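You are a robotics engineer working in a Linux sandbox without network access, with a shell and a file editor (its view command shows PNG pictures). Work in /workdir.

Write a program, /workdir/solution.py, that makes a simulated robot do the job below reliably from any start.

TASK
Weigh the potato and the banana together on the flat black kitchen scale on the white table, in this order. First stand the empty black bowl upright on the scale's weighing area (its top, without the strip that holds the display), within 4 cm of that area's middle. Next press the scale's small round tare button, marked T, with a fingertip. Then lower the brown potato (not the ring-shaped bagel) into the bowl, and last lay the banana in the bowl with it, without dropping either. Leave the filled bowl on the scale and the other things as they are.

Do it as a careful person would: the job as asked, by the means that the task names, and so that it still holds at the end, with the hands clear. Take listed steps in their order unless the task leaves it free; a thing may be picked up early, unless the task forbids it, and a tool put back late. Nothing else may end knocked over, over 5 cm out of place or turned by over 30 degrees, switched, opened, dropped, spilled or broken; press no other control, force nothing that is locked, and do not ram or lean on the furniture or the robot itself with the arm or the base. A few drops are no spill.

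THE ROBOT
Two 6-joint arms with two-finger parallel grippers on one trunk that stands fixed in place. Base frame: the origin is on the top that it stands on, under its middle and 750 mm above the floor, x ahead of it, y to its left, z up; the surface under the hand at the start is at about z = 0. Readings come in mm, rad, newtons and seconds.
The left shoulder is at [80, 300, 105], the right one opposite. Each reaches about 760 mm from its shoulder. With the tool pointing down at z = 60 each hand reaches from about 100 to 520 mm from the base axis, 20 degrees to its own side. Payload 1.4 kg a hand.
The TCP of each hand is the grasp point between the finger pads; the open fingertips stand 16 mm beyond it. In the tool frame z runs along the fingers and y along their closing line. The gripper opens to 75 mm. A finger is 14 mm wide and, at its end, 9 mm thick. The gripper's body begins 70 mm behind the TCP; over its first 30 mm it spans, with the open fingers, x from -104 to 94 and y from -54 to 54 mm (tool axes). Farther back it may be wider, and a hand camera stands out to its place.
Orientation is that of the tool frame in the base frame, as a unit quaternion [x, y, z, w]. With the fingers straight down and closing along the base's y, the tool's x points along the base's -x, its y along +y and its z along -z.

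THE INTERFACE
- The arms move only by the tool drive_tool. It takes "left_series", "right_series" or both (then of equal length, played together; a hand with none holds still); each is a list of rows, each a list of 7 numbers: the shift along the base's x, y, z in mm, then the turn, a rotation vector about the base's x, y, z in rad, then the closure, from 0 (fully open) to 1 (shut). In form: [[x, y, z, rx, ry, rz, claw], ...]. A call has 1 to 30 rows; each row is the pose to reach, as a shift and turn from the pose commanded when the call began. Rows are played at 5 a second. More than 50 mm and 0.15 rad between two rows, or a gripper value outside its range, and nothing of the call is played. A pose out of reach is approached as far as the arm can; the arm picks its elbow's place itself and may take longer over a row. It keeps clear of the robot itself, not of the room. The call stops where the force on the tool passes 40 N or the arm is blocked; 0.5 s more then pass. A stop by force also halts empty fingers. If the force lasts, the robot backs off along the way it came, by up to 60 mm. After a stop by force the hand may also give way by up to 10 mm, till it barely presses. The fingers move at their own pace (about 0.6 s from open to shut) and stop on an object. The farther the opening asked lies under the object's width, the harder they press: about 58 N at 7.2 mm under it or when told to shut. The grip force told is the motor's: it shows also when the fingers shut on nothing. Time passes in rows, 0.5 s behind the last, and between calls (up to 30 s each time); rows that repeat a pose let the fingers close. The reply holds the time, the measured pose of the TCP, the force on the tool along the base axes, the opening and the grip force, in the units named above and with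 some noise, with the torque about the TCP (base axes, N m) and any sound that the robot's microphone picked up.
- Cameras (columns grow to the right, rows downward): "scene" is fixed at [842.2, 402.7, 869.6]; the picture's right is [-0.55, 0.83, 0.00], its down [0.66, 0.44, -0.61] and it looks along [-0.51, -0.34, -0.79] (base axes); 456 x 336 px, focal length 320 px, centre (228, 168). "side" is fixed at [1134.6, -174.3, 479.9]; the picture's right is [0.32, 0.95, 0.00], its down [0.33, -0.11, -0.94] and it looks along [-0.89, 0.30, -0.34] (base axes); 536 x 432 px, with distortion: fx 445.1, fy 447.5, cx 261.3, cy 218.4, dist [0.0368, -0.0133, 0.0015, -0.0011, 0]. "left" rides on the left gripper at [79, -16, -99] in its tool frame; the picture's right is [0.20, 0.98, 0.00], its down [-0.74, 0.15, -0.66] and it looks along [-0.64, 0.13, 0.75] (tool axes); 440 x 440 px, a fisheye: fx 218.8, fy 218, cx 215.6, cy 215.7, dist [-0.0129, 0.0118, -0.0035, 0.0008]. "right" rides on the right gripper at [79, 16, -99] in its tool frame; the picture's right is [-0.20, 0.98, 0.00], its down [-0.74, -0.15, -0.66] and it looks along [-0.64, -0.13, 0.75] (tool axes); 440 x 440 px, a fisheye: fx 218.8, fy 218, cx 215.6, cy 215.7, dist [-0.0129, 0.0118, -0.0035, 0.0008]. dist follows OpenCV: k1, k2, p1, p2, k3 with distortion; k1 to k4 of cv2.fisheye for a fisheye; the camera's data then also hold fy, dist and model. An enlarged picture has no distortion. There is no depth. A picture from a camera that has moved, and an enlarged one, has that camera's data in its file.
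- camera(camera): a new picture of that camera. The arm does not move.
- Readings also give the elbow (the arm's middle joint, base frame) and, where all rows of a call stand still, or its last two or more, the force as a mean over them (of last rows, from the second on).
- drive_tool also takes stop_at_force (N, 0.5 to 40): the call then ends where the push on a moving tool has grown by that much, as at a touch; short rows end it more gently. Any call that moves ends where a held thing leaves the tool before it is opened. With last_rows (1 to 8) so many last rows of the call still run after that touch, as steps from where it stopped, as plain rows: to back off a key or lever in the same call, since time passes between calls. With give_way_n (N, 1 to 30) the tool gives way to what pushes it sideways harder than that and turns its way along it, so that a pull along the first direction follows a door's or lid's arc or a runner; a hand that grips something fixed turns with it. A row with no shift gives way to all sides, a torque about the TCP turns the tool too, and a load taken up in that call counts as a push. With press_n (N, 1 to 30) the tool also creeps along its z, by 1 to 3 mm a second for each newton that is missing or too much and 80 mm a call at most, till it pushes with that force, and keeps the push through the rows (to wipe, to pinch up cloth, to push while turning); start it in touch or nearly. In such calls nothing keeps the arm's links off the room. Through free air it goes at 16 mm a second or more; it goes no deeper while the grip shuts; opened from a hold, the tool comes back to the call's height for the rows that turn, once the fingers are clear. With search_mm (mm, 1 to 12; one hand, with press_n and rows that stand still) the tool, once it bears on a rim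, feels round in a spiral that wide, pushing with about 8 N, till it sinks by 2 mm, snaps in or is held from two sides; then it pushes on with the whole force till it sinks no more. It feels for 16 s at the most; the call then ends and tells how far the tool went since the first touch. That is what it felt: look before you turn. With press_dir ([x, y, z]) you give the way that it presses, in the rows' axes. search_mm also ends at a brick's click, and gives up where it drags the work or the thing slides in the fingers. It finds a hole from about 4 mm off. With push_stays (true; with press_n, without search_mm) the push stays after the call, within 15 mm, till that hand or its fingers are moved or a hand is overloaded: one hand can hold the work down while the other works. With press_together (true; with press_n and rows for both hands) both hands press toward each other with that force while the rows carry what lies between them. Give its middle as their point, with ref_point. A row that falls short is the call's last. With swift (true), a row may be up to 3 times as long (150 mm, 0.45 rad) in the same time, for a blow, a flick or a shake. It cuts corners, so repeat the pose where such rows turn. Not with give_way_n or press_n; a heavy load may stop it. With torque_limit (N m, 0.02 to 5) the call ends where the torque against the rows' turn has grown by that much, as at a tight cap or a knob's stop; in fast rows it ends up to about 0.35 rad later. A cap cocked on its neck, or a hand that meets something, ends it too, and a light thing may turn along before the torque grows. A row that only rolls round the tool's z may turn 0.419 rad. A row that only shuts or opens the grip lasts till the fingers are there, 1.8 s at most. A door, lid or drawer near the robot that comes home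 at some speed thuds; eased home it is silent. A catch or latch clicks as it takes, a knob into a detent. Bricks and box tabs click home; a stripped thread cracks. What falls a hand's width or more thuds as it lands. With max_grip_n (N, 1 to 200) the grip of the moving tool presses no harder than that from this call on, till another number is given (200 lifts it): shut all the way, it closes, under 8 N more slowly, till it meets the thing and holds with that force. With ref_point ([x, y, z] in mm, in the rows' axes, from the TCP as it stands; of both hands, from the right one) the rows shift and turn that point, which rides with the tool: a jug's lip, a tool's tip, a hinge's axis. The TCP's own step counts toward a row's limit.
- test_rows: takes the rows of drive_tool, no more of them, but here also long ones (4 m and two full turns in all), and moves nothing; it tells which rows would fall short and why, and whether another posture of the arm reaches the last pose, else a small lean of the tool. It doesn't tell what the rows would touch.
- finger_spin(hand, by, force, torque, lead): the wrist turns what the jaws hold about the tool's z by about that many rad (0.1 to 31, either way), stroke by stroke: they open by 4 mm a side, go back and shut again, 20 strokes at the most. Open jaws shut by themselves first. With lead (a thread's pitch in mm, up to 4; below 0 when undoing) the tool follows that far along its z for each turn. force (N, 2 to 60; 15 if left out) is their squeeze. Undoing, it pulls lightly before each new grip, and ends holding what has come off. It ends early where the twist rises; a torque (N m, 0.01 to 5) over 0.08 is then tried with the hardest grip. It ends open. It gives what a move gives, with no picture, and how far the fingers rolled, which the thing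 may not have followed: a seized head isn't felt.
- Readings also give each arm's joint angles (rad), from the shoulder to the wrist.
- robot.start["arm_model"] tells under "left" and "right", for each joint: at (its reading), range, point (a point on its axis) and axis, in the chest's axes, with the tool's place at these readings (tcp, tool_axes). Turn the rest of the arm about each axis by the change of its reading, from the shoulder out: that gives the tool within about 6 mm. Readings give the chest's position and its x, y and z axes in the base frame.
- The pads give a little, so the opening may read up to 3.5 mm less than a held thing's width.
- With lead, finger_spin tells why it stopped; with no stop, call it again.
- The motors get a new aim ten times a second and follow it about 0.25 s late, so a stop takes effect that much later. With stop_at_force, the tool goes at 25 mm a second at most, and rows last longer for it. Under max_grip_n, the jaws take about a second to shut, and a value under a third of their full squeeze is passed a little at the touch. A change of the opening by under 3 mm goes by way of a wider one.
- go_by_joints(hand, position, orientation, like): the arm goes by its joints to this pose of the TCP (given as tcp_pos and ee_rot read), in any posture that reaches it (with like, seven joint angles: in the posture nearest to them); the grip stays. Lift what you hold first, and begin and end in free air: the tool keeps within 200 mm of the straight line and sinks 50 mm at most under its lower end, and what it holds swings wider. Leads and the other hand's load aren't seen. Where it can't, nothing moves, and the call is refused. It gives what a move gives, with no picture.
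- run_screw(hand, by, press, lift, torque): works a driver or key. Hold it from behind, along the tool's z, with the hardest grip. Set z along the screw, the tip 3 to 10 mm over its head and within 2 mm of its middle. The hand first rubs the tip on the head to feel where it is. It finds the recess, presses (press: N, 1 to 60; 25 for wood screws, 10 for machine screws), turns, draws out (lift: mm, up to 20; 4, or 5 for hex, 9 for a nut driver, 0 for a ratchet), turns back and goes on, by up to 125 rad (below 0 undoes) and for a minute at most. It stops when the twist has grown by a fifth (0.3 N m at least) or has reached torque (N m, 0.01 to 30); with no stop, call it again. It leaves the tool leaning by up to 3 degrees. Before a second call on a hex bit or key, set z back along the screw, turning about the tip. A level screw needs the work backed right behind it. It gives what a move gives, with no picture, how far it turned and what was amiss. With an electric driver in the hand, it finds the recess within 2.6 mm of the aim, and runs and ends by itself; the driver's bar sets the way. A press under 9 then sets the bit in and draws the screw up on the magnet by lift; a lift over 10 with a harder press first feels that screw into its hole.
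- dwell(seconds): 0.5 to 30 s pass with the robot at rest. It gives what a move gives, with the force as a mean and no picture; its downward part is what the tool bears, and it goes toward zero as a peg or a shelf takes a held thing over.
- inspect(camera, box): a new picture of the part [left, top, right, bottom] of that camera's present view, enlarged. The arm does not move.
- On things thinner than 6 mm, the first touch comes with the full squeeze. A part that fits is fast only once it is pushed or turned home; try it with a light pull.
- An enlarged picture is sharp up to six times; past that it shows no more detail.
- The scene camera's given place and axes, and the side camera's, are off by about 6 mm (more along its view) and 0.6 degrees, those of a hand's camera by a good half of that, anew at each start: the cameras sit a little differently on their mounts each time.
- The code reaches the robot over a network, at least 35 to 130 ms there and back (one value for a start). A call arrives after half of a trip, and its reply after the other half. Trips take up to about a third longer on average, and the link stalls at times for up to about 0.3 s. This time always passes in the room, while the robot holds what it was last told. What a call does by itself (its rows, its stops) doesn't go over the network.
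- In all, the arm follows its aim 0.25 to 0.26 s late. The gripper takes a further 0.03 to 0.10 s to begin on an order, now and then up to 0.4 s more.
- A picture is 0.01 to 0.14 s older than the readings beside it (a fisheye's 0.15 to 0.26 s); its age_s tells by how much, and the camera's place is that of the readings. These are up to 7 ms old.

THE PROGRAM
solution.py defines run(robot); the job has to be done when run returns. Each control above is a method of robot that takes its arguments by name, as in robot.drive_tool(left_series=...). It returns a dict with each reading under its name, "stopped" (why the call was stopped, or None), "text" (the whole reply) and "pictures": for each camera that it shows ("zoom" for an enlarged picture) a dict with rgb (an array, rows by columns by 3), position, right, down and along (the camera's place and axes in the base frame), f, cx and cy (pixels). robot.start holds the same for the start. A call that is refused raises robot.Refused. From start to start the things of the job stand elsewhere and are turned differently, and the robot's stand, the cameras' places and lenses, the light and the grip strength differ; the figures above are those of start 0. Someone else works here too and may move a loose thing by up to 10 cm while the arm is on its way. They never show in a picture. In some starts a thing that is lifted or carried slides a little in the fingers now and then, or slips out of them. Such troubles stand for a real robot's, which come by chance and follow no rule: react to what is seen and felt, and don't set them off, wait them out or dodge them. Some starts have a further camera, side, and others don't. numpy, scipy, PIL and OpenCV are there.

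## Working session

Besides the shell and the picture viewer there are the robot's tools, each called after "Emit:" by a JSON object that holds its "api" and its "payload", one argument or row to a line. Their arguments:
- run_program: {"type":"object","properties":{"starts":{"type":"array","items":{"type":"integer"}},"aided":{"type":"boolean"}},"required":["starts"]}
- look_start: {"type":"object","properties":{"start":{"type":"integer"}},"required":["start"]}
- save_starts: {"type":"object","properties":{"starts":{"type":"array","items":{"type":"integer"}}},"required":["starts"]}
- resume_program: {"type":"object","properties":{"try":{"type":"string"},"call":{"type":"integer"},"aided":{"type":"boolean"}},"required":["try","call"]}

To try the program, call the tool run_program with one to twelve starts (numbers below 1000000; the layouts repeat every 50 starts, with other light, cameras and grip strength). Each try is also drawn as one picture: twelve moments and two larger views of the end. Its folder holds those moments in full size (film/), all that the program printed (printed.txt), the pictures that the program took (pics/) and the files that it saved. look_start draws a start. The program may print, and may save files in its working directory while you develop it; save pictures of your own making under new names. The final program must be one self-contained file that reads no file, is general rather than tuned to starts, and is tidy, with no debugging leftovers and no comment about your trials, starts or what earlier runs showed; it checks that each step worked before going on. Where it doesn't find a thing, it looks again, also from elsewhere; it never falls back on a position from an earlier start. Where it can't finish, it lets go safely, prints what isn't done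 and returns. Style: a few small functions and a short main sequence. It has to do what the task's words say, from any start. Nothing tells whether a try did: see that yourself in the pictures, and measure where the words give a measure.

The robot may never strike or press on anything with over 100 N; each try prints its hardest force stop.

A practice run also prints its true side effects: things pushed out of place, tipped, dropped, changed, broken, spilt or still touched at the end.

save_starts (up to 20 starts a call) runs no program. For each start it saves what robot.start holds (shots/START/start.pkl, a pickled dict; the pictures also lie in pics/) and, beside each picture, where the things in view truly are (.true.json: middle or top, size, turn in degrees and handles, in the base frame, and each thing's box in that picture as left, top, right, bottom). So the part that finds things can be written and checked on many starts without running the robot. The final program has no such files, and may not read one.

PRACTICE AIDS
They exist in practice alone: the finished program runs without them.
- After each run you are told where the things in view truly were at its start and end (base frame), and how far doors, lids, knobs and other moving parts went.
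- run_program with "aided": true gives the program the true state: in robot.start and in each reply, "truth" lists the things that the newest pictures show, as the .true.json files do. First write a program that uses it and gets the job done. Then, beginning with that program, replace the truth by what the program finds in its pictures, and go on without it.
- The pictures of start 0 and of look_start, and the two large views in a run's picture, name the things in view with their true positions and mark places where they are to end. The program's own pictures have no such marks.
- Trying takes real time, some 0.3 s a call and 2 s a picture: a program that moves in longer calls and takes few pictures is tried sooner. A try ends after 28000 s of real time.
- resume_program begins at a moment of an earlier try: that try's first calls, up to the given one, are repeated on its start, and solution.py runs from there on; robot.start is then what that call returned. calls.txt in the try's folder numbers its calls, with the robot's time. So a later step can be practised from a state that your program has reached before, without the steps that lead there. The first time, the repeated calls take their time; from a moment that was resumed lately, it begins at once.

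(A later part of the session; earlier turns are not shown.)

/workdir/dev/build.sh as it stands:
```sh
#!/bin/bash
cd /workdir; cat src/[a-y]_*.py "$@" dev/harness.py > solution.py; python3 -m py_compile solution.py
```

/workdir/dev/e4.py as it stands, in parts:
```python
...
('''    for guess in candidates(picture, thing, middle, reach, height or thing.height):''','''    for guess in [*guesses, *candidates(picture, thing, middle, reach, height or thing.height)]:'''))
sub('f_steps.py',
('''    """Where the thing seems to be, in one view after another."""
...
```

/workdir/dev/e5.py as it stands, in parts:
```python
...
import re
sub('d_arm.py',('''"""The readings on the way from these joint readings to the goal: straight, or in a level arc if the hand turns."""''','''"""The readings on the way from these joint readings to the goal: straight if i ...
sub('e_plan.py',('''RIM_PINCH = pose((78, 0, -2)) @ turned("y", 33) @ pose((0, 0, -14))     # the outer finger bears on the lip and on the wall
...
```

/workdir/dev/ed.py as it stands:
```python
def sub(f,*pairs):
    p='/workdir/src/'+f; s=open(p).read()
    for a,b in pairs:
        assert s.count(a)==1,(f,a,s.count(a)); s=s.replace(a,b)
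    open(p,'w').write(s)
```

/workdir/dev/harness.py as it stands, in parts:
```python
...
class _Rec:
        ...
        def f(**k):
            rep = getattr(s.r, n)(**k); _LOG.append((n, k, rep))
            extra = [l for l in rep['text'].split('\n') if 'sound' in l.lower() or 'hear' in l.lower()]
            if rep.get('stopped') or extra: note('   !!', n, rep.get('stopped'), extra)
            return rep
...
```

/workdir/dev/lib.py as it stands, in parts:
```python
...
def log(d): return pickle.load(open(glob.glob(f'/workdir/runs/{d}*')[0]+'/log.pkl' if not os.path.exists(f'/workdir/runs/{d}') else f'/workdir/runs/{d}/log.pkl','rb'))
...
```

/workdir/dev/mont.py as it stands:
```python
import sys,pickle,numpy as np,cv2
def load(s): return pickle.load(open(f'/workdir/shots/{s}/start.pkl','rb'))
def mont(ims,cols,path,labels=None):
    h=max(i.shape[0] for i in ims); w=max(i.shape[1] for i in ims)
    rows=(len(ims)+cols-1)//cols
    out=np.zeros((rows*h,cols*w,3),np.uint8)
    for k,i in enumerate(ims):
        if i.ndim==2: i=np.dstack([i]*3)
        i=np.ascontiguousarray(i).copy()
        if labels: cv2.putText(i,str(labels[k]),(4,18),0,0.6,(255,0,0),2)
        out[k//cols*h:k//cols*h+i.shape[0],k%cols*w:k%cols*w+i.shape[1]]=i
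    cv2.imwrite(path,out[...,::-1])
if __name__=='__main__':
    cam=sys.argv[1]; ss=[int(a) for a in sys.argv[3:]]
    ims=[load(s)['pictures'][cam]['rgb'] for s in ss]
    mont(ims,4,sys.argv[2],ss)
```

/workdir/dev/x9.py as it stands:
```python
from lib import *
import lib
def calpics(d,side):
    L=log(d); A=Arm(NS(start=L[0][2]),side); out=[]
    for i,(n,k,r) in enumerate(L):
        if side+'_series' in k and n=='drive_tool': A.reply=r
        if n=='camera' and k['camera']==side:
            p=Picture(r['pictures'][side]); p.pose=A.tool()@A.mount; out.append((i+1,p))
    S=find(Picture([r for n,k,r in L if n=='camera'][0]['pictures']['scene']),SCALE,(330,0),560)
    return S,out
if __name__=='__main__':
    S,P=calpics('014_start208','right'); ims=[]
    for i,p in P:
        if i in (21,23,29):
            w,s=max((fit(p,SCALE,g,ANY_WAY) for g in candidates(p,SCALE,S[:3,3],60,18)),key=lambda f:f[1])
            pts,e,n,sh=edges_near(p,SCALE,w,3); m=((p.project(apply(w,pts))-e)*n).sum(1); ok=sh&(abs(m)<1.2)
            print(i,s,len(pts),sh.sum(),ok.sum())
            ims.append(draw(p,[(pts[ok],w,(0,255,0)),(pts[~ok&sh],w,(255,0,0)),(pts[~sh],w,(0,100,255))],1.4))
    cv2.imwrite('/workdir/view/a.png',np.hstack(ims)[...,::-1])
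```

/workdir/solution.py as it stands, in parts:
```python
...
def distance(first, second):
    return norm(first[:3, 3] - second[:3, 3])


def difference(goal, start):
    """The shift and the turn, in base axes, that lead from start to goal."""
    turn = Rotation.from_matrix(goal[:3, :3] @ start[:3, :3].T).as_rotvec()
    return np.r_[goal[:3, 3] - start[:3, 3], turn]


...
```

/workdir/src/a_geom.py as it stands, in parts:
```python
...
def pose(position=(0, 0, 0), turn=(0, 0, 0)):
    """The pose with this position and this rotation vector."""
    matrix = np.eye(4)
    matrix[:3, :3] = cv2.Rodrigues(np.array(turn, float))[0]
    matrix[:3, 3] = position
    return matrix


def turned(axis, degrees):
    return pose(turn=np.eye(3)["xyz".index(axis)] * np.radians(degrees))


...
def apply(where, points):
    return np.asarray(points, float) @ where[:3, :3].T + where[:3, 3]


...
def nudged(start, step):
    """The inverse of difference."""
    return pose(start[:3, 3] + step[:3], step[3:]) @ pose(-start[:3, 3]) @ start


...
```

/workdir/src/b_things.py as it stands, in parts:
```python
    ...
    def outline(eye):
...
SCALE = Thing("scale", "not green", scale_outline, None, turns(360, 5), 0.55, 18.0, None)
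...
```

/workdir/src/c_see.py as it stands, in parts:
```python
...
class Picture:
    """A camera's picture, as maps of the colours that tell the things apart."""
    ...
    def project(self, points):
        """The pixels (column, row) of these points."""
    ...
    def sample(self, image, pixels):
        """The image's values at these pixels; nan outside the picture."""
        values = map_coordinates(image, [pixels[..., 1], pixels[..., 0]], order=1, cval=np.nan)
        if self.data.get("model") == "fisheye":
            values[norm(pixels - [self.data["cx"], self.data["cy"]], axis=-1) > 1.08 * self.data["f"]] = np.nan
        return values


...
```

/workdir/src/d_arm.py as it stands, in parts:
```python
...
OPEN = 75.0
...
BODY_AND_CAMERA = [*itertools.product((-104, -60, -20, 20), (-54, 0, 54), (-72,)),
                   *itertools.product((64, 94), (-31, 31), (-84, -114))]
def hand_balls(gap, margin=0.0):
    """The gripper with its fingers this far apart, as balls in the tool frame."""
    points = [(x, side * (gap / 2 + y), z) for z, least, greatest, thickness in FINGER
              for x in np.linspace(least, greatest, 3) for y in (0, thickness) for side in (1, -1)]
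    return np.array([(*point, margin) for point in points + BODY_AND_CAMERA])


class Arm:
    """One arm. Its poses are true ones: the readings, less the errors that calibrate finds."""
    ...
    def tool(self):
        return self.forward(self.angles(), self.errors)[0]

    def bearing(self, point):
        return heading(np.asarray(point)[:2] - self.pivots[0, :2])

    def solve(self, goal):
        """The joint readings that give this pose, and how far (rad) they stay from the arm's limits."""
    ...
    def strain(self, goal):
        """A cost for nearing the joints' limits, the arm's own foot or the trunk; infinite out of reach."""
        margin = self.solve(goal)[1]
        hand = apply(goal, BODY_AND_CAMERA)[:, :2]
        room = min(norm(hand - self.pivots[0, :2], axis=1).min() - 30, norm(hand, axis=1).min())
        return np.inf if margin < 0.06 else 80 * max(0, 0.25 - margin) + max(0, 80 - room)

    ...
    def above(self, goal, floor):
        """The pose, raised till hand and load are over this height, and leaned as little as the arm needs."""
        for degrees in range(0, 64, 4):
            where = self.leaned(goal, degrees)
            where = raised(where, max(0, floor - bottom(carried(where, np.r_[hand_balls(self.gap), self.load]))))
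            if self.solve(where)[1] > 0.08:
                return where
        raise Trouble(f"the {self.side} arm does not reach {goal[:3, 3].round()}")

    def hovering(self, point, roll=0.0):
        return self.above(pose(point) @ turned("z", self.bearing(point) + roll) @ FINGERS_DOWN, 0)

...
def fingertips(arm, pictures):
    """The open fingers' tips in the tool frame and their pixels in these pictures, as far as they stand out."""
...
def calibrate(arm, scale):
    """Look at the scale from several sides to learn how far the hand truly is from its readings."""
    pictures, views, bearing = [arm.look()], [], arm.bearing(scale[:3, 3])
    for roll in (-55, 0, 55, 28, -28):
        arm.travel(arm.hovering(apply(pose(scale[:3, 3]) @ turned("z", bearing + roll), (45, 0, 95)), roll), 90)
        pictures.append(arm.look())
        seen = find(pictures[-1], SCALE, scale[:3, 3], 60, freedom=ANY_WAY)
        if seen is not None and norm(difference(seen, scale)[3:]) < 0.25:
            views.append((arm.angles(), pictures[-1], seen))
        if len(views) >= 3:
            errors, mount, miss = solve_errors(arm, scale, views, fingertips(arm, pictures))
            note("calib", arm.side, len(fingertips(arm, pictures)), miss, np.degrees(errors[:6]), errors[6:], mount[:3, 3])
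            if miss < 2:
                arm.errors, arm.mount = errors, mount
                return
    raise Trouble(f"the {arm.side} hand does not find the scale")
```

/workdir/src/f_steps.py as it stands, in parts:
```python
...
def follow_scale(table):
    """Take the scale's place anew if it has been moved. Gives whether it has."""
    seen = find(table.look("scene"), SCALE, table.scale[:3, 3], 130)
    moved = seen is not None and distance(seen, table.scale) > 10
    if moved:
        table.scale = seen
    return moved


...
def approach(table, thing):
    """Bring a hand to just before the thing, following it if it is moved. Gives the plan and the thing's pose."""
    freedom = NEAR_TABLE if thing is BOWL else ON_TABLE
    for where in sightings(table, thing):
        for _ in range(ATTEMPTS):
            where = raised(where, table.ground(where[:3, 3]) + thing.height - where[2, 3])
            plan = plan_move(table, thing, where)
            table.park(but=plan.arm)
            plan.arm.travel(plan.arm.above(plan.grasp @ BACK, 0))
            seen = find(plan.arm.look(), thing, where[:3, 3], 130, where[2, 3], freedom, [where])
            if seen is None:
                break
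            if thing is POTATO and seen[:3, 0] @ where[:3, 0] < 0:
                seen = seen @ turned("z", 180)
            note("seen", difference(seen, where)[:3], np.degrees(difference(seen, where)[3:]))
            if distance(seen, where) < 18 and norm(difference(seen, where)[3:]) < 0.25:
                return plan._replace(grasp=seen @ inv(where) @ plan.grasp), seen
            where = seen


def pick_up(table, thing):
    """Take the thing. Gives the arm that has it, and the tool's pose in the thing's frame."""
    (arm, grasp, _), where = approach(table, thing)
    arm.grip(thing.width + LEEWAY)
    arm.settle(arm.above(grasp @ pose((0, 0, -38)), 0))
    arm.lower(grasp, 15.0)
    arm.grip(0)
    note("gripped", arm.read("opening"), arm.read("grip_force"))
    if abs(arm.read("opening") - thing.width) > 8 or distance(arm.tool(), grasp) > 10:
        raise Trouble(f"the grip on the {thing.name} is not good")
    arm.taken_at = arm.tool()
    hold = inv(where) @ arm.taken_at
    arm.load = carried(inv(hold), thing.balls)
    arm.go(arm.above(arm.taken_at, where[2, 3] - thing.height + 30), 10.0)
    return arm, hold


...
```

View /workdir/view/a.png

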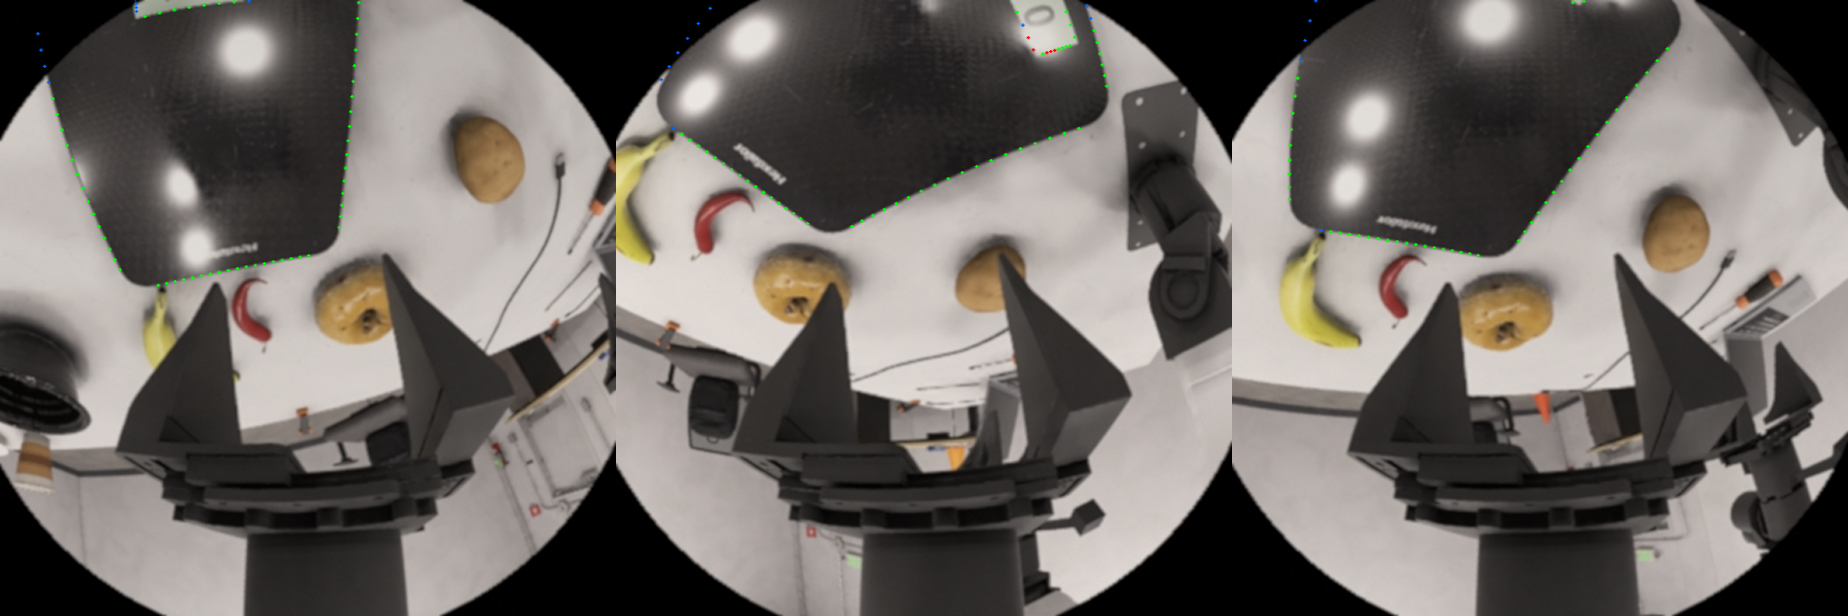

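```bash
cd /workdir/dev; cat > x10.py <<'EOF'
from lib import *
st=load(0); arms=[Arm(NS(start=st),h) for h in('left','right')]
rng=np.random.default_rng(0)
scales=[pose((x,y,18)) for x in (380,430) for y in (-20,30,80)]+[pose((220,y,18))@turned('z',180) for y in (20,70,120)]+[pose((270,y,18))@turned('z',180) for y in (20,120)]
def vis(A,S,tool):
    p=Picture.__new__(Picture); p.data=st['pictures'][A.side]; p.pose=tool@A.mount
    m=np.ones((440,440),np.float32); f=hand_balls(OPEN)[:-len(BODY_AND_CAMERA),:3]
    for g in (f[f[:,1]>0],f[f[:,1]<0]): cv2.fillConvexPoly(m,cv2.convexHull(p.project(apply(tool,g)).astype(np.int32)),0)
    pts=SCALE.outline(apply(inv(S),p.pose[:3,3]))[0]
    return np.nan_to_num(p.sample(m,p.project(apply(S,pts)))).mean()
for h in (80,95,110):
  for off in (45,30,15,0,-15):
    out=[];lean=[]
    for S in scales:
        for A in arms:
            for roll in (-55,0,55):
                T=A.hovering(apply(pose(S[:3,3])@turned('z',A.bearing(S[:3,3])+roll),(off,0,h)),roll); lean.append(np.degrees(np.arccos(-T[2,2])))
                out.append([vis(A,S,nudged(T,np.r_[rng.normal(0,8,2),0,rng.normal(0,.035,3)])) for _ in range(4)])
    print(h,off,np.percentile(out,[0,5,25,50])*100,'lean',np.percentile(lean,[50,75,100]))
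EOF
python3 x10.py
```

```text
80 45 [46.8 65.9 75.  78.8] lean [10. 16. 36.]
80 30 [59.6 73.1 80.8 85.6] lean [ 8. 15. 32.]
80 15 [65.4 77.9 84.6 88.3] lean [ 6. 12. 28.]
80 0 [67.4 76.9 86.4 89.5] lean [ 4.  8. 24.]
80 -15 [56.7 69.5 81.5 87. ] lean [ 4.  8. 20.]
95 45 [51.9 65.5 76.  82.7] lean [12. 20. 36.]
95 30 [61.3 74.2 82.7 89.4] lean [10. 16. 32.]
95 15 [77.9 81.4 88.5 91.9] lean [ 8. 12. 28.]
95 0 [64.1 79.8 90.1 92.3] lean [ 8. 12. 28.]
95 -15 [57.1 73.2 87.1 90.4] lean [ 4. 12. 24.]
110 45 [44.2 65.4 75.6 79.8] lean [14. 20. 36.]
110 30 [66.3 75.  83.5 90.4] lean [12. 19. 36.]
110 15 [68.  80.9 90.4 94.7] lean [10. 16. 32.]
110 0 [71.8 86.3 92.3 94.9] lean [ 8. 12. 28.]
110 -15 [67.4 77.4 91.  93.5] lean [ 8. 12. 24.]
```

```bash
cd /workdir/dev; cat > e6.py <<'EOF'
from ed import sub
sub('d_arm.py',("(45, 0, 95)","(12, 0, 95)"),
('''        for degrees in range(0, 64, 4):
''','''        for margin, degrees in itertools.product((0.08, 0.0), range(0, 64, 4)):
'''),("            if self.solve(where)[1] > 0.08:","            if self.solve(where)[1] > margin:"))
sub('f_steps.py',("distance(seen, table.scale) > 10","distance(seen, table.scale) > 25"),
('''            if distance(seen, where) < 18 and norm(difference(seen, where)[3:]) < 0.25:
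                return plan._replace(grasp=seen @ inv(where) @ plan.grasp), seen
''','''            grasp = seen @ inv(where) @ plan.grasp
            if (distance(seen, where) < 18 and norm(difference(seen, where)[3:]) < 0.25
                    and plan.arm.strain(grasp) < plan.arm.strain(plan.grasp) + 8):
                return plan.arm, grasp, seen
'''),
("Gives the plan and the thing's pose.","Gives arm, grasp and thing's pose."),
("    (arm, grasp, _), where = approach(table, thing)","    arm, grasp, where = approach(table, thing)"))
EOF
python3 e6.py; ./build.sh; grep -n "def approach" -A22 ../solution.py
```

```text
778:def approach(table, thing):
779-    """Bring a hand to just before the thing, following it if it is moved. Gives arm, grasp and thing's pose."""
780-    freedom = NEAR_TABLE if thing is BOWL else ON_TABLE
781-    for where in sightings(table, thing):
782-        for _ in range(ATTEMPTS):
783-            where = raised(where, table.ground(where[:3, 3]) + thing.height - where[2, 3])
784-            plan = plan_move(table, thing, where)
785-            table.park(but=plan.arm)
786-            plan.arm.travel(plan.arm.above(plan.grasp @ BACK, 0))
787-            seen = find(plan.arm.look(), thing, where[:3, 3], 130, where[2, 3], freedom, [where])
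788-            if seen is None:
789-                break
790-            if thing is POTATO and seen[:3, 0] @ where[:3, 0] < 0:
791-                seen = seen @ turned("z", 180)
792-            note("seen", difference(seen, where)[:3], np.degrees(difference(seen, where)[3:]))
793-            grasp = seen @ inv(where) @ plan.grasp
794-            if (distance(seen, where) < 18 and norm(difference(seen, where)[3:]) < 0.25
795-                    and plan.arm.strain(grasp) < plan.arm.strain(plan.grasp) + 8):
796-                return plan.arm, grasp, seen
797-            where = seen
798-
799-
800-def pick_up(table, thing):
```

Emit:
{"api": "run_program", "payload": {
  "starts": [104,208,472,606,659,714],
  "aided": true
}}

```text
start 104: the program ran to its end; ended at 263 s after 130 calls; force stops 0; side effects: none; picture: runs/015_start104/film.png
truly, at the start (base frame, mm): takeout bowl middle [497.0, 217.0, 35.0], turned -19.0 degrees; kitchen scale pan top [412.0, -20.0, 18.0], turned 90.0 degrees; kitchen scale tare button middle [516.0, 35.0, 19.0], slid to -0.0 (shut 0.0, open 2.0); potato middle [241.0, -283.0, 24.0], turned 92.0 degrees; banana middle [205.0, 58.0, 16.0]; wide usb plug middle [404.0, -388.0, 3.0], turned 40.0 degrees; raisin bagel middle [240.0, -143.0, 19.0]; cross screwdriver middle [340.0, -560.0, 15.0], turned -172.0 degrees; kitchen scale middle [430.0, -20.0, 9.0], turned 90.0 degrees; carrot middle [360.0, 600.0, 16.0], turned -105.0 degrees; apple middle [230.0, 540.0, 33.0], turned -150.0 degrees; chilli middle [241.0, -28.0, 9.0], turned 180.0 degrees; onion middle [120.0, 500.0, 39.0], turned -170.0 degrees; long usb cable middle [112.0, -470.0, 2.0]; laptop power button middle [280.0, -679.0, 9.0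], slid to -0.0 (shut 0.0, open 2.0); tape wad middle [5.0, -458.0, 4.0], turned 150.0 degrees
truly, at the end (base frame, mm): takeout bowl middle [409.0, -30.0, 53.0], turned -28.0 degrees; kitchen scale pan top [412.0, -20.0, 18.0], turned 90.0 degrees; kitchen scale tare button middle [516.0, 35.0, 19.0], slid to -0.0 (shut 0.0, open 2.0); potato middle [410.0, -48.0, 46.0], turned 40.0 degrees; banana middle [426.0, -1.0, 62.0]; apple middle [230.0, 540.0, 33.0], turned -150.0 degrees; cross screwdriver middle [340.0, -560.0, 15.0], turned -172.0 degrees; onion middle [120.0, 500.0, 39.0], turned -170.0 degrees; wide usb plug middle [404.0, -388.0, 3.0], turned 40.0 degrees; long usb cable middle [112.0, -470.0, 2.0]; tape wad middle [5.0, -458.0, 4.0], turned 150.0 degrees; paper cup middle [-20.0, 480.0, 56.0], turned 180.0 degrees; raisin bagel middle [240.0, -143.0, 19.0]; pencil middle [114.0, -720.0, 4.0], turned 156.0 degrees; dinner plate middle [50.0, 700.0, 13.0], turned 180.0 degrees; masking tape middle [390.0, 760.0, 13.0], turned -180.0 degrees
truly, parts that move: kitchen scale tare button slides from 0 (shut) to 2 (open) mm: -0 at the start, -0 to 2 on the way, -0 at the end; laptop power button slides from 0 (shut) to 2 (open) mm: -0 at the start, -0 to -0 on the way, -0 at the end; laptop lid turns from 0 (shut) to 125 (open) degrees: 108.1 at the start, 108.1 to 108.1 on the way, 108.1 at the end
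Done: the potato and the banana are in the tared bowl on the scale.

start 208: the program ran to its end; ended at 266 s after 141 calls; force stops 0; side effects: none; picture: runs/015_start208/film.png
truly, at the start (base frame, mm): takeout bowl middle [408.0, -147.0, 35.0], turned 174.0 degrees; kitchen scale pan top [238.0, 120.0, 18.0], turned -90.0 degrees; kitchen scale tare button middle [134.0, 65.0, 19.0], slid to -0.0 (shut 0.0, open 2.0); potato middle [244.0, 332.0, 24.0], turned 40.0 degrees; banana middle [445.0, 42.0, 16.0]; raisin bagel middle [410.0, 243.0, 19.0]; apple middle [420.0, -440.0, 33.0], turned 30.0 degrees; onion middle [530.0, -400.0, 39.0], turned 10.0 degrees; chilli middle [409.0, 128.0, 9.0], turned 0.0 degrees; carrot middle [290.0, -500.0, 16.0], turned 75.0 degrees; wide usb plug middle [246.0, 488.0, 3.0], turned -140.0 degrees; kitchen scale middle [220.0, 120.0, 9.0], turned -90.0 degrees; paper cup middle [670.0, -380.0, 56.0], turned 0.0 degrees; long usb cable middle [538.0, 570.0, 2.0]; dinner plate middle [600.0, -600.0, 13.0], turned 0.0 degrees; hex key middle [390.0, -670.0, 3.0], turned 85.0 degrees
truly, at the end (base frame, mm): takeout bowl middle [245.0, 131.0, 53.0], turned 177.0 degrees; kitchen scale pan top [238.0, 120.0, 18.0], turned -90.0 degrees; kitchen scale tare button middle [134.0, 65.0, 19.0], slid to -0.0 (shut 0.0, open 2.0); potato middle [237.0, 136.0, 46.0], turned 47.0 degrees; banana middle [242.0, 97.0, 62.0]; carrot middle [290.0, -500.0, 16.0], turned 75.0 degrees; wide usb plug middle [246.0, 488.0, 3.0], turned -140.0 degrees; apple middle [420.0, -440.0, 33.0], turned 30.0 degrees; masking tape middle [260.0, -660.0, 13.0], turned 0.0 degrees; cross screwdriver middle [310.0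, 660.0, 15.0], turned 8.0 degrees; raisin bagel middle [410.0, 243.0, 19.0]; hex key middle [390.0, -670.0, 3.0], turned 85.0 degrees; onion middle [530.0, -400.0, 39.0], turned 10.0 degrees; long usb cable middle [538.0, 570.0, 2.0]; kitchen scale middle [220.0, 120.0, 9.0], turned -90.0 degrees; chilli middle [409.0, 128.0, 9.0], turned 0.0 degrees
truly, parts that move: kitchen scale tare button slides from 0 (shut) to 2 (open) mm: -0 at the start, -0 to 2 on the way, -0 at the end; laptop power button slides from 0 (shut) to 2 (open) mm: -0 at the start, -0 to -0 on the way, -0 at the end; clamp jaw slides from -27 (shut) to 30 (open) mm: -0.8 at the start, -0.8 to -0.8 on the way, -0.8 at the end
Done: the potato and the banana are in the tared bowl on the scale.

start 472: the program ran to its end; ended at 260 s after 130 calls; force stops 0; side effects: none; picture: runs/015_start472/film.png
truly, at the start (base frame, mm): takeout bowl middle [341.0, 312.0, 35.0], turned -122.0 degrees; kitchen scale pan top [412.0, 80.0, 18.0], turned 90.0 degrees; kitchen scale tare button middle [516.0, 135.0, 19.0], slid to -0.0 (shut 0.0, open 2.0); potato middle [318.0, -197.0, 24.0], turned -55.0 degrees; banana middle [205.0, 158.0, 16.0]; wide usb plug middle [404.0, -288.0, 3.0], turned 40.0 degrees; cross screwdriver middle [340.0, -460.0, 15.0], turned -172.0 degrees; kitchen scale middle [430.0, 80.0, 9.0], turned 90.0 degrees; chilli middle [241.0, 72.0, 9.0], turned 180.0 degrees; raisin bagel middle [240.0, -43.0, 19.0]; long usb cable middle [112.0, -370.0, 2.0]; laptop power button middle [280.0, -579.0, 9.0], slid to -0.0 (shut 0.0, open 2.0); apple middle [230.0, 640.0, 33.0], turned -150.0 degrees; carrot middle [360.0, 700.0, 16.0], turned -105.0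 degrees; tape wad middle [5.0, -358.0, 4.0], turned 150.0 degrees; onion middle [120.0, 600.0, 39.0], turned -170.0 degrees
truly, at the end (base frame, mm): takeout bowl middle [409.0, 72.0, 53.0], turned -130.0 degrees; kitchen scale pan top [412.0, 80.0, 18.0], turned 90.0 degrees; kitchen scale tare button middle [516.0, 135.0, 19.0], slid to -0.0 (shut 0.0, open 2.0); potato middle [423.0, 59.0, 46.0], turned 81.0 degrees; banana middle [407.0, 107.0, 61.0]; cross screwdriver middle [340.0, -460.0, 15.0], turned -172.0 degrees; laptop power button middle [280.0, -579.0, 9.0], slid to -0.0 (shut 0.0, open 2.0); apple middle [230.0, 640.0, 33.0], turned -150.0 degrees; long usb cable middle [112.0, -370.0, 2.0]; wide usb plug middle [404.0, -288.0, 3.0], turned 40.0 degrees; onion middle [120.0, 600.0, 39.0], turned -170.0 degrees; carrot middle [360.0, 700.0, 16.0], turned -105.0 degrees; pencil middle [114.0, -620.0, 4.0], turned 156.0 degrees; tape wad middle [5.0, -358.0, 4.0], turned 150.0 degrees; laptop lid middle [212.0, -745.0, 121.0], turned to 108.1 degrees (shut 0.0, open 125.0); paper cup middle [-20.0, 580.0, 56.0], turned 180.0 degrees
truly, parts that move: kitchen scale tare button slides from 0 (shut) to 2 (open) mm: -0 at the start, -0 to 1.4 on the way, -0 at the end; laptop power button slides from 0 (shut) to 2 (open) mm: -0 at the start, -0 to -0 on the way, -0 at the end; laptop lid turns from 0 (shut) to 125 (open) degrees: 108.1 at the start, 108.1 to 108.1 on the way, 108.1 at the end; clamp jaw slides from -27 (shut) to 30 (open) mm: -0.8 at the start, -0.8 to -0.8 on the way, -0.8 at the end
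Done: the potato and the banana are in the tared bowl on the scale.

start 606: the program ran to its end; ended at 318 s after 159 calls; force stops 0; side effects: none; picture: runs/015_start606/film.png
truly, at the start (base frame, mm): takeout bowl middle [390.0, -253.0, 35.0], turned 112.0 degrees; kitchen scale pan top [238.0, 20.0, 18.0], turned -90.0 degrees; kitchen scale tare button middle [134.0, -35.0, 19.0], slid to -0.0 (shut 0.0, open 2.0); potato middle [405.0, 239.0, 24.0], turned -168.0 degrees; banana middle [445.0, -58.0, 16.0]; raisin bagel middle [410.0, 143.0, 19.0]; wide usb plug middle [246.0, 388.0, 3.0], turned -140.0 degrees; long usb cable middle [538.0, 470.0, 2.0]; onion middle [530.0, -500.0, 39.0], turned 10.0 degrees; apple middle [420.0, -540.0, 33.0], turned 30.0 degrees; chilli middle [409.0, 28.0, 9.0], turned 0.0 degrees; cross screwdriver middle [310.0, 560.0, 15.0], turned 8.0 degrees; carrot middle [290.0, -600.0, 16.0], turned 75.0 degrees; tape wad middle [645.0, 458.0, 4.0], turned -30.0 degrees; paper cup middle [670.0, -480.0, 56.0], turned 0.0 degrees; kitchen scale middle [220.0, 20.0, 9.0], turned -90.0 degrees
truly, at the end (base frame, mm): takeout bowl middle [251.0, 25.0, 53.0], turned 113.0 degrees; kitchen scale pan top [238.0, 20.0, 18.0], turned -90.0 degrees; kitchen scale tare button middle [134.0, -35.0, 19.0], slid to -0.0 (shut 0.0, open 2.0); potato middle [246.0, 10.0, 46.0], turned -152.0 degrees; banana middle [282.0, 42.0, 64.0]; wide usb plug middle [246.0, 388.0, 3.0], turned -140.0 degrees; cross screwdriver middle [310.0, 560.0, 15.0], turned 8.0 degrees; carrot middle [290.0, -600.0, 16.0], turned 75.0 degrees; apple middle [420.0, -540.0, 33.0], turned 30.0 degrees; onion middle [530.0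, -500.0, 39.0], turned 10.0 degrees; long usb cable middle [538.0, 470.0, 2.0]; masking tape middle [260.0, -760.0, 13.0], turned 0.0 degrees; raisin bagel middle [410.0, 143.0, 19.0]; pencil middle [536.0, 720.0, 4.0], turned -24.0 degrees; tape wad middle [645.0, 458.0, 4.0], turned -30.0 degrees; laptop middle [293.0, 845.0, 8.0], turned -90.0 degrees
truly, parts that move: kitchen scale tare button slides from 0 (shut) to 2 (open) mm: -0 at the start, -0 to 1.9 on the way, -0 at the end; laptop power button slides from 0 (shut) to 2 (open) mm: -0 at the start, -0 to -0 on the way, -0 at the end; laptop lid turns from 0 (shut) to 125 (open) degrees: 108.1 at the start, 108.1 to 108.1 on the way, 108.1 at the end
Done: the potato and the banana are in the tared bowl on the scale.

start 659: the program ran to its end; ended at 250 s after 129 calls; force stops 0; side effects: none; picture: runs/015_start659/film.png
truly, at the start (base frame, mm): takeout bowl middle [391.0, -161.0, 35.0], turned 64.0 degrees; kitchen scale pan top [238.0, 120.0, 18.0], turned -90.0 degrees; kitchen scale tare button middle [134.0, 65.0, 19.0], slid to -0.0 (shut 0.0, open 2.0); potato middle [231.0, 371.0, 24.0], turned 9.0 degrees; banana middle [445.0, 42.0, 16.0]; raisin bagel middle [410.0, 243.0, 19.0]; apple middle [420.0, -440.0, 33.0], turned 30.0 degrees; onion middle [530.0, -400.0, 39.0], turned 10.0 degrees; chilli middle [409.0, 128.0, 9.0], turned 0.0 degrees; carrot middle [290.0, -500.0, 16.0], turned 75.0 degrees; wide usb plug middle [246.0, 488.0, 3.0], turned -140.0 degrees; kitchen scale middle [220.0, 120.0, 9.0], turned -90.0 degrees; paper cup middle [670.0, -380.0, 56.0], turned 0.0 degrees; long usb cable middle [538.0, 570.0, 2.0]; dinner plate middle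 [600.0, -600.0, 13.0], turned 0.0 degrees; hex key middle [390.0, -670.0, 3.0], turned 85.0 degrees
truly, at the end (base frame, mm): takeout bowl middle [244.0, 129.0, 53.0], turned 69.0 degrees; kitchen scale pan top [238.0, 120.0, 18.0], turned -90.0 degrees; kitchen scale tare button middle [134.0, 65.0, 19.0], slid to -0.0 (shut 0.0, open 2.0); potato middle [231.0, 122.0, 46.0], turned -45.0 degrees; banana middle [276.0, 115.0, 62.0]; carrot middle [290.0, -500.0, 16.0], turned 75.0 degrees; wide usb plug middle [246.0, 488.0, 3.0], turned -140.0 degrees; apple middle [420.0, -440.0, 33.0], turned 30.0 degrees; masking tape middle [260.0, -660.0, 13.0], turned 0.0 degrees; cross screwdriver middle [310.0, 660.0, 15.0], turned 8.0 degrees; raisin bagel middle [410.0, 243.0, 19.0]; hex key middle [390.0, -670.0, 3.0], turned 85.0 degrees; onion middle [530.0, -400.0, 39.0], turned 10.0 degrees; long usb cable middle [538.0, 570.0, 2.0]; kitchen scale middle [220.0, 120.0, 9.0], turned -90.0 degrees; chilli middle [409.0, 128.0, 9.0], turned 0.0 degrees
truly, parts that move: kitchen scale tare button slides from 0 (shut) to 2 (open) mm: -0 at the start, -0 to 2 on the way, -0 at the end; laptop power button slides from 0 (shut) to 2 (open) mm: -0 at the start, -0 to -0 on the way, -0 at the end
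Done: the potato and the banana are in the tared bowl on the scale.

start 714: the program ran to its end; ended at 253 s after 131 calls; force stops 0; side effects: none; picture: runs/015_start714/film.png
truly, at the start (base frame, mm): takeout bowl middle [331.0, 422.0, 35.0], turned 82.0 degrees; kitchen scale pan top [412.0, 80.0, 18.0], turned 90.0 degrees; kitchen scale tare button middle [516.0, 135.0, 19.0], slid to -0.0 (shut 0.0, open 2.0); potato middle [412.0, -190.0, 24.0], turned 10.0 degrees; banana middle [205.0, 158.0, 16.0]; apple middle [230.0, 640.0, 33.0], turned -150.0 degrees; onion middle [120.0, 600.0, 39.0], turned -170.0 degrees; wide usb plug middle [404.0, -288.0, 3.0], turned 40.0 degrees; carrot middle [360.0, 700.0, 16.0], turned -105.0 degrees; cross screwdriver middle [340.0, -460.0, 15.0], turned -172.0 degrees; paper cup middle [-20.0, 580.0, 56.0], turned 180.0 degrees; dinner plate middle [50.0, 800.0, 13.0], turned 180.0 degrees; hex key middle [260.0, 870.0, 3.0], turned -95.0 degrees; raisin bagel middle [240.0, -43.0, 19.0]; long usb cable middle [112.0, -370.0, 2.0]; laptop power button middle [280.0, -579.0, 9.0], slid to -0.0 (shut 0.0, open 2.0)
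truly, at the end (base frame, mm): takeout bowl middle [415.0, 85.0, 53.0], turned 72.0 degrees; kitchen scale pan top [412.0, 80.0, 18.0], turned 90.0 degrees; kitchen scale tare button middle [516.0, 135.0, 19.0], slid to -0.0 (shut 0.0, open 2.0); potato middle [430.0, 71.0, 46.0], turned 77.0 degrees; banana middle [424.0, 118.0, 62.0]; cross screwdriver middle [340.0, -460.0, 15.0], turned -172.0 degrees; laptop power button middle [280.0, -579.0, 9.0], slid to -0.0 (shut 0.0, open 2.0); long usb cable middle [112.0, -370.0, 2.0]; apple middle [230.0, 640.0, 33.0], turned -150.0 degrees; onion middle [120.0, 600.0, 39.0], turned -170.0 degrees; wide usb plug middle [404.0, -288.0, 3.0], turned 40.0 degrees; pencil middle [114.0, -620.0, 4.0], turned 156.0 degrees; carrot middle [360.0, 700.0, 16.0], turned -105.0 degrees; laptop lid middle [212.0, -745.0, 121.0], turned to 108.1 degrees (shut 0.0, open 125.0); paper cup middle [-20.0, 580.0, 56.0], turned 180.0 degrees; laptop middle [357.0, -745.0, 8.0], turned 90.0 degrees
truly, parts that move: kitchen scale tare button slides from 0 (shut) to 2 (open) mm: -0 at the start, -0 to 2 on the way, -0 at the end; laptop power button slides from 0 (shut) to 2 (open) mm: -0 at the start, -0 to -0 on the way, -0 at the end; laptop lid turns from 0 (shut) to 125 (open) degrees: 108.1 at the start, 108.1 to 108.1 on the way, 108.1 at the end
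Done: the potato and the banana are in the tared bowl on the scale.
```

```bash
cd /workdir/dev; python3 rep.py 015 2>&1 | cut -c1-190 | grep -v "^       \[.*!!"; for d in ../runs/015*; do echo $(basename $d) $(grep "find scale" $d/notes.txt | sed 's/.*scale \[ *\([0-9]*\).*/\1/') '|' $(grep pressed $d/notes.txt); done; head -30 ../runs/015_start606/notes.txt | cut -c1-140; grep -E "calib|find scale" ../runs/015_start472/notes.txt | cut -c1-140
```

```text
015_start104 bowl z54 t1 [ -3 -13] t0 pot z52 t0 [ -3 -12] ban z72>63>62 t0 [ -3 -10]
    bowl [65, 82, 68, 54, 76, 40, 54] pot [99, 99, 99] ban [99, 99, 97] hand ['0.53', '0.69', '0.56', '0.54'] tips ['2/0.33', '2/0.36']
015_start208 bowl z55 t2 [ 6 11] t0 pot z46 t0 [ 8 14] ban z73>62>62 t0 [ 7 11]
    bowl [94, 94, 59, 24, 74, 43, 72] pot [99, 96, 97] ban [99, 99, 92] hand ['0.62', '0.60', '0.45', '0.46'] tips ['2/0.25', '2/0.23']
015_start472 bowl z54 t2 [ -3 -13] t0 pot z53 t0 [ -4 -12] ban z74>65>61 t1 [-3 -8]
    bowl [98, 71, 56, 48, 79, 48, 61] pot [99, 90, 97] ban [99, 99, 98] hand ['0.71', '0.69', '0.58', '0.54'] tips ['2/0.32', '2/0.34']
015_start606 bowl z55 t3 [9 9] t0 pot z46 t0 [15  6] ban z75>64>64 t1 [13  5]
    bowl [80, 90, 63, 49, 69, 26, 58] pot [99, 86, 97] ban [99, 99, 86] hand ['0.54', '0.57', '0.41', '0.39'] tips ['1/0.28', '2/3.99', '2/3.89', '2/3.64', '2/0.59', '2/0.35']
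015_start659 bowl z55 t3 [ 6 12] t0 pot z52 t0 [5 9] ban z71>62>62 t0 [6 9]
    bowl [98, 90, 47, 49, 74, 30, 61] pot [99, 92, 98] ban [99, 99, 97] hand ['0.65', '0.64', '0.44', '0.40'] tips ['2/0.28', '2/0.38']
015_start714 bowl z54 t1 [ 4 -7] t0 pot z52 t0 [ 4 -6] ban z76>66>62 t0 [3 5]
    bowl [49, 81, 58, 48, 55, 43, 74] pot [99, 92, 99] ban [99, 99, 97] hand ['0.73', '0.71', '0.53', '0.55'] tips ['1/0.32', '2/0.55']
015_start104 86 94 84 85 85 77 82 86 84 53 | [61] pressed True [ 0.2 -0.7 -1.5] [-3.3 2.2 3. ]
015_start208 97 92 91 88 93 85 92 95 95 33 | [67] pressed True [ 0.1 -0.5 1.9] [-0.7 -2.6 3.1]
015_start472 76 99 91 94 81 79 77 76 76 55 | [63] pressed True [-2.4 -0.3 -2.5] [ 3.6 1.1 10.9]
015_start606 98 88 84 88 89 85 85 93 87 98 85 87 92 90 85 84 98 98 24 | [90] pressed True [0.9 0.6 3.2] [ 0.3 -0.4 2.9]
015_start659 97 94 94 92 92 87 98 98 97 32 | [66] pressed True [0.2 0.1 0.5] [-0.7 1.1 3. ]
015_start714 97 95 86 85 70 73 80 98 98 24 | [64] pressed True [-0.9 0.4 -3. ] [2.1 1.7 5. ]
[6] find scale [98. 52. 39. 36.] [227.2  17.3  18. ]
[10] find scale [88. 88. 44. 44.] [218.4  23.5  21.4]
[12] find scale [84. 37. 36. 27.] [214.7  21.   20.8]
[14] find scale [88. 35. 30. 28.] [214.6  15.8  20.8]
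[14] calib left 1 0.28 [-0.   0.3 -0.2 -0.1  0.3  0.6] [ 6.2 -1. ] [ 75.4 -12.8 -97.6]
[19] find scale [89. 37. 36. 33.] [213.9  16.8  21.3]
[21] find scale [85. 85. 56. 39.] [217.9  15.3  21.4]
[23] find scale [85. 85. 43. 42.] [222.8  18.9  21.5]
[23] calib right 2 3.99 [ 1.   3.7 -1.1 -2.8  0.2  2.8] [  7.9 -15.5] [  85.    13.4 -117.4]
[25] find scale [93. 43. 41. 38.] [223.   15.1  21.6]
[25] calib right 2 3.89 [ 1.1  3.6 -1.3 -2.3  0.3  2.8] [  7.6 -15. ] [  83.8   13.6 -115.6]
[27] find scale [87. 43. 30. 26.] [216.6  14.6  21. ]
[27] calib right 2 3.64 [ 1.4  3.5 -1.1 -2.4  0.3  3.2] [ 10.5 -15.2] [  83.3   13.5 -116. ]
[30] find scale [98. 51. 40. 37.] [227.2  17.3  18. ]
[34] find scale [85. 84. 41. 32.] [226.9  16.8  18.4]
[36] find scale [87. 39. 32. 28.] [227.7  18.1  17.5]
[38] find scale [92. 43. 35. 29.] [227.5  17.   17.6]
[38] calib left 2 0.59 [-0.5 -0.8  1.  -0.   0.1  0.7] [ 7.  -5.9] [ 73.9 -13.1 -96.4]
[43] find scale [90. 37. 35. 29.] [214.9  16.8  21.1]
[45] find scale [85. 85. 42. 35.] [218.5  15.2  21.7]
[47] find scale [84. 83. 45. 42.] [223.6  19.   21.7]
[47] calib right 2 0.35 [-0.2  0.1  0.2 -0.3  0.5  0.6] [ 5.4 -2.2] [ 77.2  18.3 -98.9]
[51] find scale [98. 52. 51. 39.] [227.2  17.3  18. ]
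[52] find bowl [80. 19. 17. 15.] [ 396.4 -257.    70. ]
[53] passes right 8 every row is in reach
[54] passes right 10 every row is in reach
[54] plan bowl right 10.78 [ 326.  -257.    56.3] [ 31.    0.  -47.8] [180.9  21.4  74.3] [ 31.    0.  -47.8]
[58] find bowl [90. 89. 89. 89. 58.] [ 397.8 -258.1   68.5]
[58] seen [ 1.4 -1.1 -1.5] [-0.2 -0.2  0. ]
[61] lower [ 1.4  0.9 -0.7] [-0.3  1.   1.7]
[6] find scale [76. 76. 39. 36.] [419.8  71.4  18. ]
[10] find scale [99. 98. 44. 43.] [433.3  78.7  13.9]
[12] find scale [91. 90. 46. 41.] [436.4  82.1  14.8]
[14] find scale [94. 44. 36. 36.] [435.1  86.7  14.6]
[14] calib left 2 0.32 [ 0.4 -0.1  0.  -0.8  0.1  0.8] [-13.1  -7.6] [  83.8  -17.5 -102.9]
[20] find scale [81. 45. 40. 36.] [431.6  72.2  13.4]
[23] find scale [79. 79. 44. 34.] [434.8  74.3  14.7]
[26] find scale [77. 76. 35. 28.] [436.2  76.3  17.1]
[26] calib right 2 0.34 [ 0.2  0.1 -0.1 -1.9 -0.3  1.3] [-16.7 -14.1] [  82.    18.8 -101.6]
[30] find scale [76. 76. 76. 39.] [419.8  71.3  18. ]
[42] find scale [76. 76. 76. 39.] [419.8  71.3  18. ]
[45] find scale [55. 55. 52. 20.] [419.9  72.1  18. ]
```

```bash
cd /workdir/dev; for d in ../runs/01[45]*; do echo $(basename $d) $(sed -n '/plan potato/,/placed potato/p' $d/notes.txt | grep -E "in hand|placed" | cut -d' ' -f2- | sed 's/\[[ -]*0\. *-*0\. *-*0\.\].*//'); done; cat > x11.py <<'EOF'
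from x9 import *
ims=[]
for d,side,n in (('015_start606','right',4),('015_start606','left',4),('015_start714','left',4)):
    S,P=calpics(d,side); L=log(d); A=Arm(NS(start=L[0][2]),side); ps=[p for i,p in P[:n]]; p0=Picture(L[0][2]['pictures'][side])
    for pp in (ps,ps+[p0]): print(d,side,[t[1] for t in fingertips(A,pp)])
    row=[p.data['rgb'][150:260,110:330] for p in [p0]+ps]+[np.repeat((np.max([p.light for p in ps],0)*200).clip(0,255).astype(np.uint8)[150:260,110:330,None],3,2)]
    ims.append(np.hstack(row))
cv2.imwrite('/workdir/view/a.png',np.vstack(ims)[...,::-1])
EOF
python3 x11.py
```

```text
014_start100 in hand 0.69 [ 0.1 -0.2 2.5] in hand 0.60 [-0.1 -0.7 0.2] placed potato [423.4 17.7 46. ]
014_start102 in hand 0.64 [-0.6 0.1 0.7] in hand 0.66 [0.3 0. 0.2] placed potato [374.2 19.1 47.9]
014_start104 in hand 0.57 [-0. -0.4 -6.6] in hand 0.68 [-4.2 -2.1 15.3] placed potato [424.3 -30.7 44.3]
014_start156 in hand 0.55 [ 0.5 -0.1 4. ] in hand 0.55 [ 0.2 -0.3 -0. ] placed potato [243.5 22.4 45.1]
014_start208
014_start259 in hand 0.71 [-1.8 -0.5 1. ] in hand 0.69 [ 0.8 0. -0.3] placed potato [229.8 138.4 50.5]
014_start310 in hand 0.71 [-2.6 -0.9 7.8] in hand 0.71 [ 1.2 0. -0.6] placed potato [349.8 -31.7 45.1]
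014_start364 in hand 0.66 [-3.1 -1. 8.6] in hand 0.73 [ 0.5 -1.5 0.4] placed potato [438.8 78.2 44.5]
014_start417 in hand 0.60 [-0.1 -2.6 3.6] in hand 0.63 [ 1.5 -0.2 -0.5] placed potato [371.5 16.3 45.9]
014_start472 in hand 0.72 [-1. -0.3 4.5] in hand 0.67 [ 1.1 -0.7 0.1] placed potato [406.8 57.4 45. ]
014_start526 in hand 0.69 [ 0. -1.8 5.4] in hand 0.65 [ 0.5 -0.3 0.2] placed potato [426.1 15.6 44.7]
014_start578 in hand 0.70 [-1. -0.2 5. ] in hand 0.66 [ 0.8 -0.2 -0.6] placed potato [409.8 16.3 46.2]
015_start104 in hand 0.53 [-0.2 0.1 -5.1] in hand 0.69 [-5.6 -3. 17.4] placed potato [418.4 -34.3 44.2]
015_start208 in hand 0.62 [-0.5 0.5 4.8] in hand 0.60 [ 1.1 -0.2 -0.6] placed potato [238.2 146.5 43.1]
015_start472 in hand 0.71 [-2.7 -1.1 7.2] in hand 0.69 [ 1.2 -0.4 0.1] placed potato [407.6 52.2 47.7]
015_start606 in hand 0.54 [-2.2 -0.8 4.2] in hand 0.57 [-0.4 -1.7 0.7] placed potato [257.7 16.4 43.8]
015_start659 in hand 0.65 [-1.9 -0.7 1.3] in hand 0.64 [ 0.6 -0.2 -0.2] placed potato [237.9 130.2 50.6]
015_start714 in hand 0.73 [-0.9 -0.8 8.4] in hand 0.71 [ 1.3 -0.2 -0.5] placed potato [434.6 67.3 48.4]
015_start606 right [array([272.7, 173.2]), array([176.8, 184.8])]
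015_start606 right [array([272.7, 173.2]), array([151.5, 195.3])]
015_start606 left [array([148.5, 170.7])]
015_start606 left [array([272.4, 192.3]), array([148.5, 170.7])]
015_start714 left [array([277.2, 200.1])]
015_start714 left [array([277.2, 200.1]), array([156.5, 179.9])]
```

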